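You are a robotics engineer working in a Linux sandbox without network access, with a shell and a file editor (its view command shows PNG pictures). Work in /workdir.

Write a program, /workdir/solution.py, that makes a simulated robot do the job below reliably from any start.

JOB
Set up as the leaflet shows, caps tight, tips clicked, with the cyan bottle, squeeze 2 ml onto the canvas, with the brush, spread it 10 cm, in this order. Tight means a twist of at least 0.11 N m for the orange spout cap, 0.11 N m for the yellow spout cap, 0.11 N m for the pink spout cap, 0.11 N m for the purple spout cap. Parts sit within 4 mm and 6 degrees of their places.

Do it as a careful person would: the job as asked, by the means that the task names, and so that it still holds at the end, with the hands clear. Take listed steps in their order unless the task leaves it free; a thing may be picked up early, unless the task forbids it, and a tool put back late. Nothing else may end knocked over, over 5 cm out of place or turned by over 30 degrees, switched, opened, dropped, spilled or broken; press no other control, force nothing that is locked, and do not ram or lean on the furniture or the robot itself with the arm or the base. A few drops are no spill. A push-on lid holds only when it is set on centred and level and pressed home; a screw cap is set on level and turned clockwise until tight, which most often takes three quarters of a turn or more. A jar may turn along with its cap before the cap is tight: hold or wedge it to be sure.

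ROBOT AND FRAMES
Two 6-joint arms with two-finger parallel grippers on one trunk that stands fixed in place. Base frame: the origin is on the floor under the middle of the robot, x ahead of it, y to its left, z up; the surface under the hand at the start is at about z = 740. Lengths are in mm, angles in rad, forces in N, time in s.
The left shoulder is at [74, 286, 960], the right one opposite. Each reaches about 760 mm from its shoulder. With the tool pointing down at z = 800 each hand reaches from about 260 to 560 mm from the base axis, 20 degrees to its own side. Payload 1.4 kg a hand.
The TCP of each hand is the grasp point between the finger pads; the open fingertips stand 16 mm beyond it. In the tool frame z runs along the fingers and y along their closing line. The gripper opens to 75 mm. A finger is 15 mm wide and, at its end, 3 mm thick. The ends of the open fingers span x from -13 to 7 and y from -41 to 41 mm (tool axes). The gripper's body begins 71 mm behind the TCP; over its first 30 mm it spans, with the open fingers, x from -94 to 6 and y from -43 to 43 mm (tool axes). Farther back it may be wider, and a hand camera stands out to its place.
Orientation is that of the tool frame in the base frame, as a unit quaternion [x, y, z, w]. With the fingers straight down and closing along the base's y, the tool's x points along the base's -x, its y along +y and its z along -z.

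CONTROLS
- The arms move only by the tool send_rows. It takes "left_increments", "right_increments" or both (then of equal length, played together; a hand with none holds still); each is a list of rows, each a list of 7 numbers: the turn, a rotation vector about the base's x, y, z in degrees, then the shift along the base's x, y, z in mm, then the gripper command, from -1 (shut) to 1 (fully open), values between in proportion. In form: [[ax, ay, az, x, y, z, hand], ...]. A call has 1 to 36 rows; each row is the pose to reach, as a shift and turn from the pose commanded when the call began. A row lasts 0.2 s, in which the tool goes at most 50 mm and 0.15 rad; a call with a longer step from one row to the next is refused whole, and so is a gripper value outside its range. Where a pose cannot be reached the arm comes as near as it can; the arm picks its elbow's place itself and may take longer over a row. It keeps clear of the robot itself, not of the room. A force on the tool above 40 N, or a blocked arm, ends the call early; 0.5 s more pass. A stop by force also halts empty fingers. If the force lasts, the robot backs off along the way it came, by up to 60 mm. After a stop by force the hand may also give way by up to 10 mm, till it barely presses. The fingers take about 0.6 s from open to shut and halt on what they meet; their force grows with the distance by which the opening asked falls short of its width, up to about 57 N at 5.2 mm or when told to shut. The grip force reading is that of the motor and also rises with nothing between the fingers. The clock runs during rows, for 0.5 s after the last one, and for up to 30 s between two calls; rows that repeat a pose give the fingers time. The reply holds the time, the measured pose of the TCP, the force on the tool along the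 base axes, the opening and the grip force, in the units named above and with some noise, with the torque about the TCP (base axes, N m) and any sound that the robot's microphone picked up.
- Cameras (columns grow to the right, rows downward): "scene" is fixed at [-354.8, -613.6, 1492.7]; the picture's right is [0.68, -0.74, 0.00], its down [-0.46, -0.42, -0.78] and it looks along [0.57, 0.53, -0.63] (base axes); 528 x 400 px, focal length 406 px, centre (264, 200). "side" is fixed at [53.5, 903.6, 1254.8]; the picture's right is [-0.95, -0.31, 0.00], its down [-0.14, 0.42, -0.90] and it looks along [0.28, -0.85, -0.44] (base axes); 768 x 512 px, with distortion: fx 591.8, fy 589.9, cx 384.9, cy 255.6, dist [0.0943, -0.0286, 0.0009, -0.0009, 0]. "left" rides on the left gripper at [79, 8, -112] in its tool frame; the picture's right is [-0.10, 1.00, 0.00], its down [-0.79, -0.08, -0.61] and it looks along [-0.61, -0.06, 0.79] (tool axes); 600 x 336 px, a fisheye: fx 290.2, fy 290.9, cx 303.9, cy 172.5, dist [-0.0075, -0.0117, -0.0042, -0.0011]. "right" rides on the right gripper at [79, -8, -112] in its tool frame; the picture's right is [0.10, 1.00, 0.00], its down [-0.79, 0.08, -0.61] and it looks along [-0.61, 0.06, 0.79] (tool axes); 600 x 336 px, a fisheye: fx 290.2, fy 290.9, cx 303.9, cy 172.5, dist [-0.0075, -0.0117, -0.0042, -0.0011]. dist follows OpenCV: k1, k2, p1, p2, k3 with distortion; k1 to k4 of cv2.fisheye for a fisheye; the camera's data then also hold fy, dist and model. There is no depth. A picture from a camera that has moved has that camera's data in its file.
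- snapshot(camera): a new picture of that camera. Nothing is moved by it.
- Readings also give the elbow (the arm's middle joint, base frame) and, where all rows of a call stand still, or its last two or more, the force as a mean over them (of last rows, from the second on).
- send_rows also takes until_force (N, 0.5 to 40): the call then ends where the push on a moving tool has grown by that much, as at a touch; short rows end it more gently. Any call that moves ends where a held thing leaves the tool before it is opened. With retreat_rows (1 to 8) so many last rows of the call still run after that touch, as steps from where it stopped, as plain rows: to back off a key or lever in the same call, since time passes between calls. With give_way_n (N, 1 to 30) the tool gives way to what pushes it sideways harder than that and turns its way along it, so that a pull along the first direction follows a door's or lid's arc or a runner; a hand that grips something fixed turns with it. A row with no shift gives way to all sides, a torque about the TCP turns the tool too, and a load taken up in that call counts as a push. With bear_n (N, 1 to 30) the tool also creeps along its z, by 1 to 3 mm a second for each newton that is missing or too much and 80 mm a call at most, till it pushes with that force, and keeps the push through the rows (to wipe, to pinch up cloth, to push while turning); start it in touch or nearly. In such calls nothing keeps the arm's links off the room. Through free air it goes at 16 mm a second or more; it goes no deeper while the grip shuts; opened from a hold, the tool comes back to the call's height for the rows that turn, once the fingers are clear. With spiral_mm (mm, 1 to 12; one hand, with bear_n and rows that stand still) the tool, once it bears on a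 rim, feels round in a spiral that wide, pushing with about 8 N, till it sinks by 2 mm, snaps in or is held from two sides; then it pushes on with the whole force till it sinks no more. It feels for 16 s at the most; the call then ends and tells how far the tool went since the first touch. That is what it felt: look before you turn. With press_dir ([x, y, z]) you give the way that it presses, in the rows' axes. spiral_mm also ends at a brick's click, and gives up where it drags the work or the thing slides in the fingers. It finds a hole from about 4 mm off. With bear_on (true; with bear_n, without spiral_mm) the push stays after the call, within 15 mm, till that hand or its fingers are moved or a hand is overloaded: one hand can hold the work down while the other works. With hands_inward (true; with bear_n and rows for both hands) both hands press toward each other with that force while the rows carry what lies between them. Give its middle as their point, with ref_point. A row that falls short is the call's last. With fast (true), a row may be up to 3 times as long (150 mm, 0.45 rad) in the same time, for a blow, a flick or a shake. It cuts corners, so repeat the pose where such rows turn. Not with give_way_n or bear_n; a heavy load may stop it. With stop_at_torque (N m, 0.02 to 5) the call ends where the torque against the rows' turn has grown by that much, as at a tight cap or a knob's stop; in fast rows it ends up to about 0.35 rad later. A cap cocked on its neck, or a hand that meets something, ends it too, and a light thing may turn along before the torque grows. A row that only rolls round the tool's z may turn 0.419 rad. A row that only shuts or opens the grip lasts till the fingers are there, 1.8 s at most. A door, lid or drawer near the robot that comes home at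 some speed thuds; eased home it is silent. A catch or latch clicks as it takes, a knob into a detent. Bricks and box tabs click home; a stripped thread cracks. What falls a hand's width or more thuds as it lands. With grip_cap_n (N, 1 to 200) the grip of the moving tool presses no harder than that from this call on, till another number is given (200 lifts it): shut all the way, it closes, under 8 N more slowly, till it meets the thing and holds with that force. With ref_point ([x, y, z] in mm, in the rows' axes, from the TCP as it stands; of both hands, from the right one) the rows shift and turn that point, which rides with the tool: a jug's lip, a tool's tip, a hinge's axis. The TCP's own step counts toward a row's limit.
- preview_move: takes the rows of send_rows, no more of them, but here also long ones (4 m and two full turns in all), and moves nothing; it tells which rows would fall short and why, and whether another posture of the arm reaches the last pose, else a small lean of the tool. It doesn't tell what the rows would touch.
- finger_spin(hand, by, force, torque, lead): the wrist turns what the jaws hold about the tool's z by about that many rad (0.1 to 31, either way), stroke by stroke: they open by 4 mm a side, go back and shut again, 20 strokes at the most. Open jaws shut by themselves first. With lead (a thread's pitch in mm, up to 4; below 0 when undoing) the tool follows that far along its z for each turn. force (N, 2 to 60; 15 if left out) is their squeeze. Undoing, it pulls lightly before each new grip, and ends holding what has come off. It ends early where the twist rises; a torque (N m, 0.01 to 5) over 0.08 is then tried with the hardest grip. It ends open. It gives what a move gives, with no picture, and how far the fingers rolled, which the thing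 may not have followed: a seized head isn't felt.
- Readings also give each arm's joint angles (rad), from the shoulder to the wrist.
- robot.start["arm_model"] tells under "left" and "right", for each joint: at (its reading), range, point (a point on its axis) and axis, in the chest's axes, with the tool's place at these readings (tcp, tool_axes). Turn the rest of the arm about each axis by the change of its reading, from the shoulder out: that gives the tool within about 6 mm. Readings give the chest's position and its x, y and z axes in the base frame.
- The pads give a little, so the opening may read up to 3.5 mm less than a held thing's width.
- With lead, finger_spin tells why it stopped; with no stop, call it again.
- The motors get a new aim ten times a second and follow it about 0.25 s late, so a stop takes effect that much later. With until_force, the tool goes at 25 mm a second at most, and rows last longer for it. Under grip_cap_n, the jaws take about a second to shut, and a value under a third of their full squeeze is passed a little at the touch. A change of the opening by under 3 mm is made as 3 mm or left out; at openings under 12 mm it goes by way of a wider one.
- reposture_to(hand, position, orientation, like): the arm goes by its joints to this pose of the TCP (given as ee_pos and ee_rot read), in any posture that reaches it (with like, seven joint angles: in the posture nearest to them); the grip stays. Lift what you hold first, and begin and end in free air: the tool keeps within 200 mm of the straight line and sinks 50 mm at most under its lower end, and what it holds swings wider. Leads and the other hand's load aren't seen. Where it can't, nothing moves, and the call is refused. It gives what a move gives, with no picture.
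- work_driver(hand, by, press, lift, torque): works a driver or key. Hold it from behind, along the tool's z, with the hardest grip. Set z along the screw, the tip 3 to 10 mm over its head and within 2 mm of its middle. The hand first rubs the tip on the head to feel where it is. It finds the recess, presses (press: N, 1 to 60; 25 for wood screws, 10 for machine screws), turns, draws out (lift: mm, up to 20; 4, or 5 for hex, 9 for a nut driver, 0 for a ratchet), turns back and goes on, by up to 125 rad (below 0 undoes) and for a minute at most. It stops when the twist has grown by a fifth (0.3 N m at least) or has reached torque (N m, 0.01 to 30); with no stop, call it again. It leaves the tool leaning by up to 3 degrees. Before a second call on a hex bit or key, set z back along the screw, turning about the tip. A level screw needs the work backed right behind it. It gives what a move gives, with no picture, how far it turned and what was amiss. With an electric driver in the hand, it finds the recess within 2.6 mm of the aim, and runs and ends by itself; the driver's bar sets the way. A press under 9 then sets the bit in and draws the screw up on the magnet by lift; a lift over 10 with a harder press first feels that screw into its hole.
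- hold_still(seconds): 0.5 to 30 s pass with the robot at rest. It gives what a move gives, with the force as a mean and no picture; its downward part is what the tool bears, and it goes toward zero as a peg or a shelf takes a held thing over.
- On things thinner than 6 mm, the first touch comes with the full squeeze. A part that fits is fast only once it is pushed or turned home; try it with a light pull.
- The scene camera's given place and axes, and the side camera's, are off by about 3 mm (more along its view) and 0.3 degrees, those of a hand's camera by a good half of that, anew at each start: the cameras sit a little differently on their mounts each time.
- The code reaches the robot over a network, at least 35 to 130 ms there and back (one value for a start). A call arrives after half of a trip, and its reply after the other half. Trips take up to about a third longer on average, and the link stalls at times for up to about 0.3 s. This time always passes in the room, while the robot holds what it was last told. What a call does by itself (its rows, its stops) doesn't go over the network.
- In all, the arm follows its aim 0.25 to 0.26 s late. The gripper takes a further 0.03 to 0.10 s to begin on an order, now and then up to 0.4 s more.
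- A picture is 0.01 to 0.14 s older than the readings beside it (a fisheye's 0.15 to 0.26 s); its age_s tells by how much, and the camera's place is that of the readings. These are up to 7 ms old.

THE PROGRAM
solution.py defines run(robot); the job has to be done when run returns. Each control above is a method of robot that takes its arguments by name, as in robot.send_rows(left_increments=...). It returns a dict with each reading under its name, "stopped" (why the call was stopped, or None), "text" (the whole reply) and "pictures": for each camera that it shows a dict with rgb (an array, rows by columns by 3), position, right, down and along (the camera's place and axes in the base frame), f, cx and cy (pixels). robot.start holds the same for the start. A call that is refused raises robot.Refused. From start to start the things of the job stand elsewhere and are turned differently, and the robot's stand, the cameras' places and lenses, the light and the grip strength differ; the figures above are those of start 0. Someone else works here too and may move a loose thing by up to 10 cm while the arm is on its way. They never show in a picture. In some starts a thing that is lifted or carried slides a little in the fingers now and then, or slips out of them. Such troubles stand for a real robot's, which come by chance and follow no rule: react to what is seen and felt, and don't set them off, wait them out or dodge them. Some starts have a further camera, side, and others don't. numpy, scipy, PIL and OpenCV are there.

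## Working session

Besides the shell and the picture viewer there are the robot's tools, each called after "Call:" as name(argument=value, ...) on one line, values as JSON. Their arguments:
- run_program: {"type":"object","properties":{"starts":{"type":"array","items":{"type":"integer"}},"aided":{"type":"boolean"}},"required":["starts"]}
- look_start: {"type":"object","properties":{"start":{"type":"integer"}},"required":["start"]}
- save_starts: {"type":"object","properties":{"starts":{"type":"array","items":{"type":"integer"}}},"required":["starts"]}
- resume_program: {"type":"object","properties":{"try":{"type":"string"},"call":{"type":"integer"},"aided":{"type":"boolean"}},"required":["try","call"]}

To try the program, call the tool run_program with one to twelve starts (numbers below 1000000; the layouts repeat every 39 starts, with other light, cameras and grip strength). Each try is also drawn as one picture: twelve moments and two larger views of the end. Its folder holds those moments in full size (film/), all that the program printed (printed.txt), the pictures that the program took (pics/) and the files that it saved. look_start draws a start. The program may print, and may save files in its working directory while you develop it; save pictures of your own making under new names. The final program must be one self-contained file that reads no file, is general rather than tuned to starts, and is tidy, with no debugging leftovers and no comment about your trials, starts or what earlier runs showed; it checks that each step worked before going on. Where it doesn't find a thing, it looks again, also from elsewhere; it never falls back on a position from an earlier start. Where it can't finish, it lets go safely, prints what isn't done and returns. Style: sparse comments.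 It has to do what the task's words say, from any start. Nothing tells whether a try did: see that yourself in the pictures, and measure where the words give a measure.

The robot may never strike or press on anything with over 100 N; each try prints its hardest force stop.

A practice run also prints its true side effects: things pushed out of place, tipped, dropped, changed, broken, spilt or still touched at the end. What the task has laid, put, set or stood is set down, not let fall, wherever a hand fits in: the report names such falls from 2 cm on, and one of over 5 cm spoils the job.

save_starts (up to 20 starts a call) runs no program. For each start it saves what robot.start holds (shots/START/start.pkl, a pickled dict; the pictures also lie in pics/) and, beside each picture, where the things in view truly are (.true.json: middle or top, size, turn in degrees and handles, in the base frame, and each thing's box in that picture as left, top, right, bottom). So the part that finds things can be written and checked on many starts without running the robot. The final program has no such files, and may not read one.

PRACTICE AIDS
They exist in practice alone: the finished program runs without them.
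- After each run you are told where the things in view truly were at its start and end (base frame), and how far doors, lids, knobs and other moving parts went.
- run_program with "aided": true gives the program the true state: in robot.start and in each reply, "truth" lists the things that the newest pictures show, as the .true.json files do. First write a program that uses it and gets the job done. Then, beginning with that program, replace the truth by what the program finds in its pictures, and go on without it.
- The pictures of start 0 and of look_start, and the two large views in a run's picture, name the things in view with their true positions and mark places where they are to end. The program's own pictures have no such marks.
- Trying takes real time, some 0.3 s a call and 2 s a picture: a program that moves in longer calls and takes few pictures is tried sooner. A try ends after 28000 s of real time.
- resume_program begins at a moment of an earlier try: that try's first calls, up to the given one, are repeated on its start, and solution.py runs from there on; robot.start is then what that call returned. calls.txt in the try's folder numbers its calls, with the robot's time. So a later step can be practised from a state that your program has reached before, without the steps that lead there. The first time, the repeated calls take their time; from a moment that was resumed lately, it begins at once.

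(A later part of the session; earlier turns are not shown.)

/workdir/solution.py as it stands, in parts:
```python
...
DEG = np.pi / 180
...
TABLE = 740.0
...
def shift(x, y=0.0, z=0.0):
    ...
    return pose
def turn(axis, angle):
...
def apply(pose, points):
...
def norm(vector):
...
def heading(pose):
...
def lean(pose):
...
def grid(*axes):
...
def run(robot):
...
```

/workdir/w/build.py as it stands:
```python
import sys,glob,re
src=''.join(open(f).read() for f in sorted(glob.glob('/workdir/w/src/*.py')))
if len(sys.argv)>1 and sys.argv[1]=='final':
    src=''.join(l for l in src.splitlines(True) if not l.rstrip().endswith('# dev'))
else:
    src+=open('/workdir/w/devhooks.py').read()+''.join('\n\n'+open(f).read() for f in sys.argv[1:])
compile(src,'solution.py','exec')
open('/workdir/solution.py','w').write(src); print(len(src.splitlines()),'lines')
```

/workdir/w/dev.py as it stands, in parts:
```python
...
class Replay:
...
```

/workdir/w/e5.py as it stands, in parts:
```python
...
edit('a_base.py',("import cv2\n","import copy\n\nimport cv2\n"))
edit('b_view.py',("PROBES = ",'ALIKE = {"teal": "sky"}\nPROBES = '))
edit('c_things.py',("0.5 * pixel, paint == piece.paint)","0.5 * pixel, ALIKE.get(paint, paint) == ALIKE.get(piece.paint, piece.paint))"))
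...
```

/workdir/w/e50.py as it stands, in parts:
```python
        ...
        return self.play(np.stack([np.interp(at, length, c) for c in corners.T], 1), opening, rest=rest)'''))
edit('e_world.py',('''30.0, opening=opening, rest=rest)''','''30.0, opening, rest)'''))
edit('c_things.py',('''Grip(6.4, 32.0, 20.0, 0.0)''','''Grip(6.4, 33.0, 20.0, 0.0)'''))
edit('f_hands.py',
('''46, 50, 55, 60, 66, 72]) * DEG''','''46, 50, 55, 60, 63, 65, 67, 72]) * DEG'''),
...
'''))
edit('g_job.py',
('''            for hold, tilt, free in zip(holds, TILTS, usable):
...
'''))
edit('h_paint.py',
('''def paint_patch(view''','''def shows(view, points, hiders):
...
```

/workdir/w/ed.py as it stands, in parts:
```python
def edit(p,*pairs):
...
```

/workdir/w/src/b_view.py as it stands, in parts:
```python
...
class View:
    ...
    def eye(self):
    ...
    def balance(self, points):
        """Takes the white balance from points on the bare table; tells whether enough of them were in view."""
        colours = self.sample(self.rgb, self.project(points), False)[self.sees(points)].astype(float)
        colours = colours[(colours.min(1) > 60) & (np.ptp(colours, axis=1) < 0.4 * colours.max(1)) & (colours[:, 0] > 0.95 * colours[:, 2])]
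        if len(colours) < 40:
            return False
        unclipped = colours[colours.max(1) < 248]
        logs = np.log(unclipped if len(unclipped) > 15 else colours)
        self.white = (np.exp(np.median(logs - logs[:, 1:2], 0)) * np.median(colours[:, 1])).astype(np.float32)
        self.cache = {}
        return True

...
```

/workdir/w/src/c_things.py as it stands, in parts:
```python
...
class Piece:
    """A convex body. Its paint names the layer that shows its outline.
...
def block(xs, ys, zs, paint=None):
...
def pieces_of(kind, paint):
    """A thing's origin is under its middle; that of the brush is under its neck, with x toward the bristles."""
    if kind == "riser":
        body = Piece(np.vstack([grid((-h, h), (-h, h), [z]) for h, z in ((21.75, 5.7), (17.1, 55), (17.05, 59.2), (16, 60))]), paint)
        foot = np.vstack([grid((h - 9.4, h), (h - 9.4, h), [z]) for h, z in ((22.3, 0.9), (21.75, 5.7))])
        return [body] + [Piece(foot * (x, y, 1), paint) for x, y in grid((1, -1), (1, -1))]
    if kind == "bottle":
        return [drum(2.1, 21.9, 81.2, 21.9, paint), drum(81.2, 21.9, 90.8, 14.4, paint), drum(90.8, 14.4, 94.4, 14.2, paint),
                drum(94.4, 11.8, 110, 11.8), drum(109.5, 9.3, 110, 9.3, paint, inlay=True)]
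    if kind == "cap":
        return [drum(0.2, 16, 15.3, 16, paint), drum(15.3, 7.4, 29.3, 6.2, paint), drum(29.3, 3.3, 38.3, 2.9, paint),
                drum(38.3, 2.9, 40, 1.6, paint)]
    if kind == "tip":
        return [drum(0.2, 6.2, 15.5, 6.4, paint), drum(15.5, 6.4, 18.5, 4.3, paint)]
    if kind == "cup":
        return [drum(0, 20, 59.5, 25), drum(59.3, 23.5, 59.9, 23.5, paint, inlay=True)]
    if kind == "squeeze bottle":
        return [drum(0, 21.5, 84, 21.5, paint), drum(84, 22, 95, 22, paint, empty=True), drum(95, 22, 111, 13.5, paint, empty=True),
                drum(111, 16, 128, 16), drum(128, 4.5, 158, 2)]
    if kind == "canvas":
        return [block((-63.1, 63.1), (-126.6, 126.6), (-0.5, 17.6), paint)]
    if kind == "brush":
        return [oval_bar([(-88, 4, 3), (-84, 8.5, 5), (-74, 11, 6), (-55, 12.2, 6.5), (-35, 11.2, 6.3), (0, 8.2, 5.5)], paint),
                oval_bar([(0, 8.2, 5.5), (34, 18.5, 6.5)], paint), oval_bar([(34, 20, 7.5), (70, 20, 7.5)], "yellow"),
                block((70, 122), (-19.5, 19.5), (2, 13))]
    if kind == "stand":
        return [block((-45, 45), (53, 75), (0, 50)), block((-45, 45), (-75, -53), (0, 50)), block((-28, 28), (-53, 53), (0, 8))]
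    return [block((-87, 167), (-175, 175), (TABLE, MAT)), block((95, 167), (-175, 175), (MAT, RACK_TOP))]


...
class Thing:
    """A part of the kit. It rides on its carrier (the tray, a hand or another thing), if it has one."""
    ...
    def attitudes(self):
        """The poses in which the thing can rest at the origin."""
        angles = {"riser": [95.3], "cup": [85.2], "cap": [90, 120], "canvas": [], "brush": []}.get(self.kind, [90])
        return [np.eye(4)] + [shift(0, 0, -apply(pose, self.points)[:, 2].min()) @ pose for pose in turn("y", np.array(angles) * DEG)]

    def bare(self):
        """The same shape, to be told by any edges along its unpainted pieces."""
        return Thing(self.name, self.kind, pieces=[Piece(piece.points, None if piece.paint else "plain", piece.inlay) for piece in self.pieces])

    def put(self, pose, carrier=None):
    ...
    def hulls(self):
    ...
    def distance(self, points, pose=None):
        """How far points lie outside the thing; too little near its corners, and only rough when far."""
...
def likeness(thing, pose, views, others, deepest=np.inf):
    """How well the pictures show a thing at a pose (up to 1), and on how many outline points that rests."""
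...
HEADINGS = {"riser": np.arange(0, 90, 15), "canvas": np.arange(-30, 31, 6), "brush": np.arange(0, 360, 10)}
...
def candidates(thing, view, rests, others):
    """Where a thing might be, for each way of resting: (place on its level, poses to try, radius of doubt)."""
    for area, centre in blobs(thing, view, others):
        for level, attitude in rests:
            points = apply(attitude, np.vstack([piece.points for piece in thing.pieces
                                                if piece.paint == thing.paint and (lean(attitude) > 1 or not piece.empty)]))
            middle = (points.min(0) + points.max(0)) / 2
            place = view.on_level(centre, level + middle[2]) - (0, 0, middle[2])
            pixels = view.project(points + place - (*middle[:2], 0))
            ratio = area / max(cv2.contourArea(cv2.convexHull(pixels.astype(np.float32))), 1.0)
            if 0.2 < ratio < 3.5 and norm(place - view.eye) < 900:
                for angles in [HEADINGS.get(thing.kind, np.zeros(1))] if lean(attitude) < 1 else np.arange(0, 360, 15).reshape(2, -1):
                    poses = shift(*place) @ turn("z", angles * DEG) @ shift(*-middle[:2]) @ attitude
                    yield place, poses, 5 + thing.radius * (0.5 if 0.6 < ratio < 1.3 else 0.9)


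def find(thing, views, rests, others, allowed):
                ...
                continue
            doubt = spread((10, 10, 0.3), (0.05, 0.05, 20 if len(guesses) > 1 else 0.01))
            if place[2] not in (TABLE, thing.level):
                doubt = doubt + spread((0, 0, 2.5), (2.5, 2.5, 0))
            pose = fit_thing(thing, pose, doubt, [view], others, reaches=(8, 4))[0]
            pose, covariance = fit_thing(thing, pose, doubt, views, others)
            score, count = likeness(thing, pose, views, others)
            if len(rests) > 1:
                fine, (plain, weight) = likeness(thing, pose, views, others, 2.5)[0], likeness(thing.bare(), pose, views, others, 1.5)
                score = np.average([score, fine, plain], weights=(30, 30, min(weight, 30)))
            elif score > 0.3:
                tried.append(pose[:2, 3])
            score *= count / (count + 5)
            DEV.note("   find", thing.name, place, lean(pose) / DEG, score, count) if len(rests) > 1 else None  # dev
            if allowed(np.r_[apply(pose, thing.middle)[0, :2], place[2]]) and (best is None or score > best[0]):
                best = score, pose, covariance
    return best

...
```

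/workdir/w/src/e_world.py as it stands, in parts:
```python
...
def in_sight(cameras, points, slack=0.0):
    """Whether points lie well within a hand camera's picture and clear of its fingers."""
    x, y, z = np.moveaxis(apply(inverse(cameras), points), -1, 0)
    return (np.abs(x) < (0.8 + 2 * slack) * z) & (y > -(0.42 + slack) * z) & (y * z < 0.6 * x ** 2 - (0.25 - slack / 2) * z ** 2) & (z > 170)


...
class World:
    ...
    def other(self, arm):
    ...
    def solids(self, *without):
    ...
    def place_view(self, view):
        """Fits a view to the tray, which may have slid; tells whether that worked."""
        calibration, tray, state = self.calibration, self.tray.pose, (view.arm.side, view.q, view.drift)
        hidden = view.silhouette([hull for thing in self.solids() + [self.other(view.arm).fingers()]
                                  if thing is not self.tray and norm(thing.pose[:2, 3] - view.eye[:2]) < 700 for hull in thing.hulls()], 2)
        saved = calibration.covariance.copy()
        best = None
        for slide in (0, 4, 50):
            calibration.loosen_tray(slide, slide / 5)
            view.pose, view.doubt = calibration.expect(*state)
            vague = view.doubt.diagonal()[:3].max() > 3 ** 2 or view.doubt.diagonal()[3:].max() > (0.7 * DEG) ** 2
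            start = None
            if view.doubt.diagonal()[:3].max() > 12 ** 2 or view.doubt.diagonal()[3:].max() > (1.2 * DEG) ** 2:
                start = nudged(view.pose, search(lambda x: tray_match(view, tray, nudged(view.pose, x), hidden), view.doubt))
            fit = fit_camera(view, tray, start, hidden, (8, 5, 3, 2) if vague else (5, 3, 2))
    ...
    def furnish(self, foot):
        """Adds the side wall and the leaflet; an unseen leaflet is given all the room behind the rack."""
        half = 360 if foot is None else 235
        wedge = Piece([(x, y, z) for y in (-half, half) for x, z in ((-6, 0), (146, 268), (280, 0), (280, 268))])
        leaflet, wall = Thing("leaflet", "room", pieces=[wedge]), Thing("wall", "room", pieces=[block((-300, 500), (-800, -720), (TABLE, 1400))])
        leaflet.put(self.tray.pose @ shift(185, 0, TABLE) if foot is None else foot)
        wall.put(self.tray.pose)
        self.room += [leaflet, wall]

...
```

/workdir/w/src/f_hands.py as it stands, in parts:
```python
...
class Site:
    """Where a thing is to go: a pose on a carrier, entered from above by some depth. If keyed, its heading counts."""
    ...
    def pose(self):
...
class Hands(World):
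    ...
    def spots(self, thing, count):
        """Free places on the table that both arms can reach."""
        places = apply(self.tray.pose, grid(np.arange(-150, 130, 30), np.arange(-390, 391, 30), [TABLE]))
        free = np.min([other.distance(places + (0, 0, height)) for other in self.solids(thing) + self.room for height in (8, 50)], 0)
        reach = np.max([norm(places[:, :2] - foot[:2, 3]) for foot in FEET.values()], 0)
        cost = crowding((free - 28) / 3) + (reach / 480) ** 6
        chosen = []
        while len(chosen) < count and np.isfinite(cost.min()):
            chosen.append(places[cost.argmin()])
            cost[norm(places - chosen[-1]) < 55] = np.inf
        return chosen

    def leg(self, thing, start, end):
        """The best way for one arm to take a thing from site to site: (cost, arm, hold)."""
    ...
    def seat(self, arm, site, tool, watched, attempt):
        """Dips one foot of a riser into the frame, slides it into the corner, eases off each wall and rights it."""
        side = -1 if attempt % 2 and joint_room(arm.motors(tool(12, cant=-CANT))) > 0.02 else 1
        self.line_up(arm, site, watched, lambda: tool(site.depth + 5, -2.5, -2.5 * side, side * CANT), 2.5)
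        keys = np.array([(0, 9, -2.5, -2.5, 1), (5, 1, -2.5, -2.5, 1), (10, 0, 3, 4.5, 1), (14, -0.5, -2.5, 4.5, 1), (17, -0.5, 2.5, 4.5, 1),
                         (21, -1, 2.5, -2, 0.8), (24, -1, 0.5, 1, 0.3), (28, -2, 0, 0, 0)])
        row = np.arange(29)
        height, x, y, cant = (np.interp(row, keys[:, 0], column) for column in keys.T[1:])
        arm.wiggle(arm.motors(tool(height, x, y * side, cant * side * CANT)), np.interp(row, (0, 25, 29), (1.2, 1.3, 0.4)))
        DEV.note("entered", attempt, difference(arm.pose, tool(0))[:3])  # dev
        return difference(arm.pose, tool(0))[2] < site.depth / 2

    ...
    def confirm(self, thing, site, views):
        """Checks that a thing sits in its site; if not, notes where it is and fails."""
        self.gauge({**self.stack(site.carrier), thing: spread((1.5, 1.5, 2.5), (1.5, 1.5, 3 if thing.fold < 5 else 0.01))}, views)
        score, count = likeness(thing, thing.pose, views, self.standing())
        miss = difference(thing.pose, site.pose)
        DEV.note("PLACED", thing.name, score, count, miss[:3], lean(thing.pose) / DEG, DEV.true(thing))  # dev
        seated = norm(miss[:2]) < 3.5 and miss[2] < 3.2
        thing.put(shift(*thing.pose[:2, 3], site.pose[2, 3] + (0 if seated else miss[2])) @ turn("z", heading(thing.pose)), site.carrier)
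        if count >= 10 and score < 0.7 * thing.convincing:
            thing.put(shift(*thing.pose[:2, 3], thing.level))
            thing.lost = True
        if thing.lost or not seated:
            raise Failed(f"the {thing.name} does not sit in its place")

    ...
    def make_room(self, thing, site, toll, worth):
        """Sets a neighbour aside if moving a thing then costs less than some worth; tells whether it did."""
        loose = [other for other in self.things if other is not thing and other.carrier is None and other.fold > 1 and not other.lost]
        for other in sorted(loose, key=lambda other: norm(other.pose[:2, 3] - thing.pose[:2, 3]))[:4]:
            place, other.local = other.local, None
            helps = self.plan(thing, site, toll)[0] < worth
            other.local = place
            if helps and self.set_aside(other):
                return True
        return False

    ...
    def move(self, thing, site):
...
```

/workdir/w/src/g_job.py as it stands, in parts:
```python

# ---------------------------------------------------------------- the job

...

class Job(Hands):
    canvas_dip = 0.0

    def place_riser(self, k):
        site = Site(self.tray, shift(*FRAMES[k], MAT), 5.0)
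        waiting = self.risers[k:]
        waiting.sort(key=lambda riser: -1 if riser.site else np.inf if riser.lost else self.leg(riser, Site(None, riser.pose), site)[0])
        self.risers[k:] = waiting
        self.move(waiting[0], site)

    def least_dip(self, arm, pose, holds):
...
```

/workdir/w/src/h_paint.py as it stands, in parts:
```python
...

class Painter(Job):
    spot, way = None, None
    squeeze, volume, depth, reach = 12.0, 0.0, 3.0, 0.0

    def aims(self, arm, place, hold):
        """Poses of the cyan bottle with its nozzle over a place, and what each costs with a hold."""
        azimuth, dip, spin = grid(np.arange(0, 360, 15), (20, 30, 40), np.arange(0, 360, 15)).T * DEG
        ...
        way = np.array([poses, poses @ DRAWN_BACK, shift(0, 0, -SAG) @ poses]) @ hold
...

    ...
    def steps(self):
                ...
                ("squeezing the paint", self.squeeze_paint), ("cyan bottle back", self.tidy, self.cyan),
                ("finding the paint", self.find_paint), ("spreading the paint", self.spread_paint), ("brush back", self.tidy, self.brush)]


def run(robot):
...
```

```bash
cd /workdir/w; cp /workdir/solution.py /tmp/before.py; python - <<'EOF'
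from ed import edit
edit('b_view.py',
 ('''        colours = colours[(colours.min(1) > 60) & (np.ptp(colours, axis=1) < 0.4 * colours.max(1)) & (colours[:, 0] > 0.95 * colours[:, 2])]
''','''        pale = (colours.min(1) > 60) & (np.ptp(colours, axis=1) < 0.4 * colours.max(1))
        colours = colours[pale & (colours[:, 0] > 0.95 * colours[:, 2])]
'''))
edit('c_things.py',
 ('''        body = Piece(np.vstack([grid((-h, h), (-h, h), [z]) for h, z in ((21.75, 5.7), (17.1, 55), (17.05, 59.2), (16, 60))]), paint)
''','''        sections = (21.75, 5.7), (17.1, 55), (17.05, 59.2), (16, 60)
        body = Piece(np.vstack([grid((-h, h), (-h, h), [z]) for h, z in sections]), paint)
'''),
 ('''        return [np.eye(4)] + [shift(0, 0, -apply(pose, self.points)[:, 2].min()) @ pose for pose in turn("y", np.array(angles) * DEG)]
''','''        lying = turn("y", np.array(angles) * DEG)
        return [np.eye(4)] + [shift(0, 0, -apply(pose, self.points)[:, 2].min()) @ pose for pose in lying]
'''),
 ('''        return Thing(self.name, self.kind, pieces=[Piece(piece.points, None if piece.paint else "plain", piece.inlay) for piece in self.pieces])
''','''        pieces = [Piece(piece.points, None if piece.paint else "plain", piece.inlay) for piece in self.pieces]
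        return Thing(self.name, self.kind, pieces=pieces)
'''),
 ('''                for angles in [HEADINGS.get(thing.kind, np.zeros(1))] if lean(attitude) < 1 else np.arange(0, 360, 15).reshape(2, -1):
''','''                standing, lying = [HEADINGS.get(thing.kind, np.zeros(1))], np.arange(0, 360, 15).reshape(2, -1)
                for angles in standing if lean(attitude) < 1 else lying:
'''),
 ('''                fine, (plain, weight) = likeness(thing, pose, views, others, 2.5)[0], likeness(thing.bare(), pose, views, others, 1.5)
''','''                fine = likeness(thing, pose, views, others, 2.5)[0]
                plain, weight = likeness(thing.bare(), pose, views, others, 1.5)
'''))
edit('e_world.py',
 ('''    return (np.abs(x) < (0.8 + 2 * slack) * z) & (y > -(0.42 + slack) * z) & (y * z < 0.6 * x ** 2 - (0.25 - slack / 2) * z ** 2) & (z > 170)
''','''    framed = (np.abs(x) < (0.8 + 2 * slack) * z) & (y > -(0.42 + slack) * z) & (z > 170)
    return framed & (y * z < 0.6 * x ** 2 - (0.25 - slack / 2) * z ** 2)
'''),
 ('''                                  if thing is not self.tray and norm(thing.pose[:2, 3] - view.eye[:2]) < 700 for hull in thing.hulls()], 2)
''','''                                  if thing is not self.tray and norm(thing.pose[:2, 3] - view.eye[:2]) < 700
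                                  for hull in thing.hulls()], 2)
'''),
 ('''        leaflet, wall = Thing("leaflet", "room", pieces=[wedge]), Thing("wall", "room", pieces=[block((-300, 500), (-800, -720), (TABLE, 1400))])
''','''        leaflet = Thing("leaflet", "room", pieces=[wedge])
        wall = Thing("wall", "room", pieces=[block((-300, 500), (-800, -720), (TABLE, 1400))])
'''))
edit('f_hands.py',
 ('''        free = np.min([other.distance(places + (0, 0, height)) for other in self.solids(thing) + self.room for height in (8, 50)], 0)
''','''        others = self.solids(thing) + self.room
        free = np.min([other.distance(places + (0, 0, height)) for other in others for height in (8, 50)], 0)
'''),
 ('''        keys = np.array([(0, 9, -2.5, -2.5, 1), (5, 1, -2.5, -2.5, 1), (10, 0, 3, 4.5, 1), (14, -0.5, -2.5, 4.5, 1), (17, -0.5, 2.5, 4.5, 1),
                         (21, -1, 2.5, -2, 0.8), (24, -1, 0.5, 1, 0.3), (28, -2, 0, 0, 0)])
''','''        keys = np.array([(0, 9, -2.5, -2.5, 1), (5, 1, -2.5, -2.5, 1), (10, 0, 3, 4.5, 1), (14, -0.5, -2.5, 4.5, 1),
                         (17, -0.5, 2.5, 4.5, 1), (21, -1, 2.5, -2, 0.8), (24, -1, 0.5, 1, 0.3), (28, -2, 0, 0, 0)])
'''),
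 ('''        thing.put(shift(*thing.pose[:2, 3], site.pose[2, 3] + (0 if seated else miss[2])) @ turn("z", heading(thing.pose)), site.carrier)
''','''        height = site.pose[2, 3] + (0 if seated else miss[2])
        thing.put(shift(*thing.pose[:2, 3], height) @ turn("z", heading(thing.pose)), site.carrier)
'''),
 ('''        loose = [other for other in self.things if other is not thing and other.carrier is None and other.fold > 1 and not other.lost]
''','''        loose = [other for other in self.things
                 if other is not thing and other.carrier is None and other.fold > 1 and not other.lost]
'''))
edit('g_job.py',
 ('''        waiting = self.risers[k:]
        waiting.sort(key=lambda riser: -1 if riser.site else np.inf if riser.lost else self.leg(riser, Site(None, riser.pose), site)[0])
        self.risers[k:] = waiting
        self.move(waiting[0], site)
''','''
        def cost(riser):
            return -1 if riser.site else np.inf if riser.lost else self.leg(riser, Site(None, riser.pose), site)[0]

        self.risers[k:] = sorted(self.risers[k:], key=cost)
        self.move(self.risers[k], site)
'''),
 ('''class Job(Hands):
''','''class Job(Hands):
    """Sets up the kit."""
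'''),
 ('# ---------------------------------------------------------------- the job','# ---------------------------------------------------------------- setting up'))
edit('h_paint.py',
 ('''class Painter(Job):
''','''class Painter(Job):
    """Doses the paint and spreads it."""
'''),
 ('''                ("finding the paint", self.find_paint), ("spreading the paint", self.spread_paint), ("brush back", self.tidy, self.brush)]
''','''                ("finding the paint", self.find_paint), ("spreading the paint", self.spread_paint),
                ("brush back", self.tidy, self.brush)]
'''))
EOF
python build.py final; python unused.py; diff /tmp/before.py /workdir/solution.py | grep -c '^[<>]'; cat mockall.sh; cat t20.py | head -40
```

```text
2393 lines
longest 132 False 0
57
#!/bin/bash
for r in "$@"; do echo "== $r: $(nice -n 19 python t20.py $r 2>&1 | grep -v ' sim \|^  \|Traceback' | tail -2 | cut -c1-150 | tr '\n' ' ')"; done
from mock import *
run=sys.argv[1]; s=int(run.split('start')[1])
w,m=mock_world(f'/workdir/runs/{run}/state_survey.pkl',s%39)
def ch(arm,cap): return cap.local[2,3]
w.cap_height=ch
full.paint_patch=lambda view,surface,halves,place,hiders: (lambda c:c[norm(c[:,:2])<14]+np.r_[place[:2],0])(grid(np.arange(-15,15,.5),np.arange(-15,15,.5),[1]))
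def timed(f,*a):
    t,c,n=m.t,time.process_time(),m.n; f(*a); print(f.__name__,a,'sim %.0f cpu %.1f pics %d'%(m.t-t,time.process_time()-c,m.n-n),flush=True)
for k in range(4): timed(w.place_riser,k)
timed(w.place_canvas)
for f in (w.place_bottle,w.screw,w.fit_tip):
    for k in range(4): timed(f,k)
timed(w.place_cup); timed(w.squeeze_paint); timed(w.find_paint); timed(w.spread_paint); print(m.t,m.n,time.process_time())
```

```bash
cd /workdir/w; (./mockall.sh 037_start72 & ./mockall.sh 040_start97; wait); python build.py final; cp /workdir/solution.py /workdir/w/final_v1.py; grep -nE "DEV|D6|open\(|pickle|truth" /workdir/solution.py; cat > t108.py <<'EOF'
# replay the survey of a recorded run through the final file
import sys,pickle,cv2,importlib.util
spec=importlib.util.spec_from_file_location('s','/workdir/solution.py'); S=importlib.util.module_from_spec(spec); spec.loader.exec_module(S)
from dev import Replay
r=Replay('040_start97')
try:
    S.run(r)
except BaseException as e: print('exc',repr(e))
print('replayed calls',r.i,'of',len(r.R))
EOF
timeout 500 python t108.py
```

```text
== 037_start72: full.Failed: the paint is not spread far enough 
== 040_start97: full.Failed: the paint is not spread far enough 
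2393 lines
Stopped: ('snapshot', 'send_rows', 109). Not done: canvas, orange bottle, yellow bottle, pink bottle, purple bottle, orange cap, yellow cap, pink cap, purple cap, orange tip, yellow tip, pink tip, purple tip, drip cup, checking the canvas, squeezing the paint, cyan bottle back, finding the paint, spreading the paint, brush back.
replayed calls 111 of 623
```

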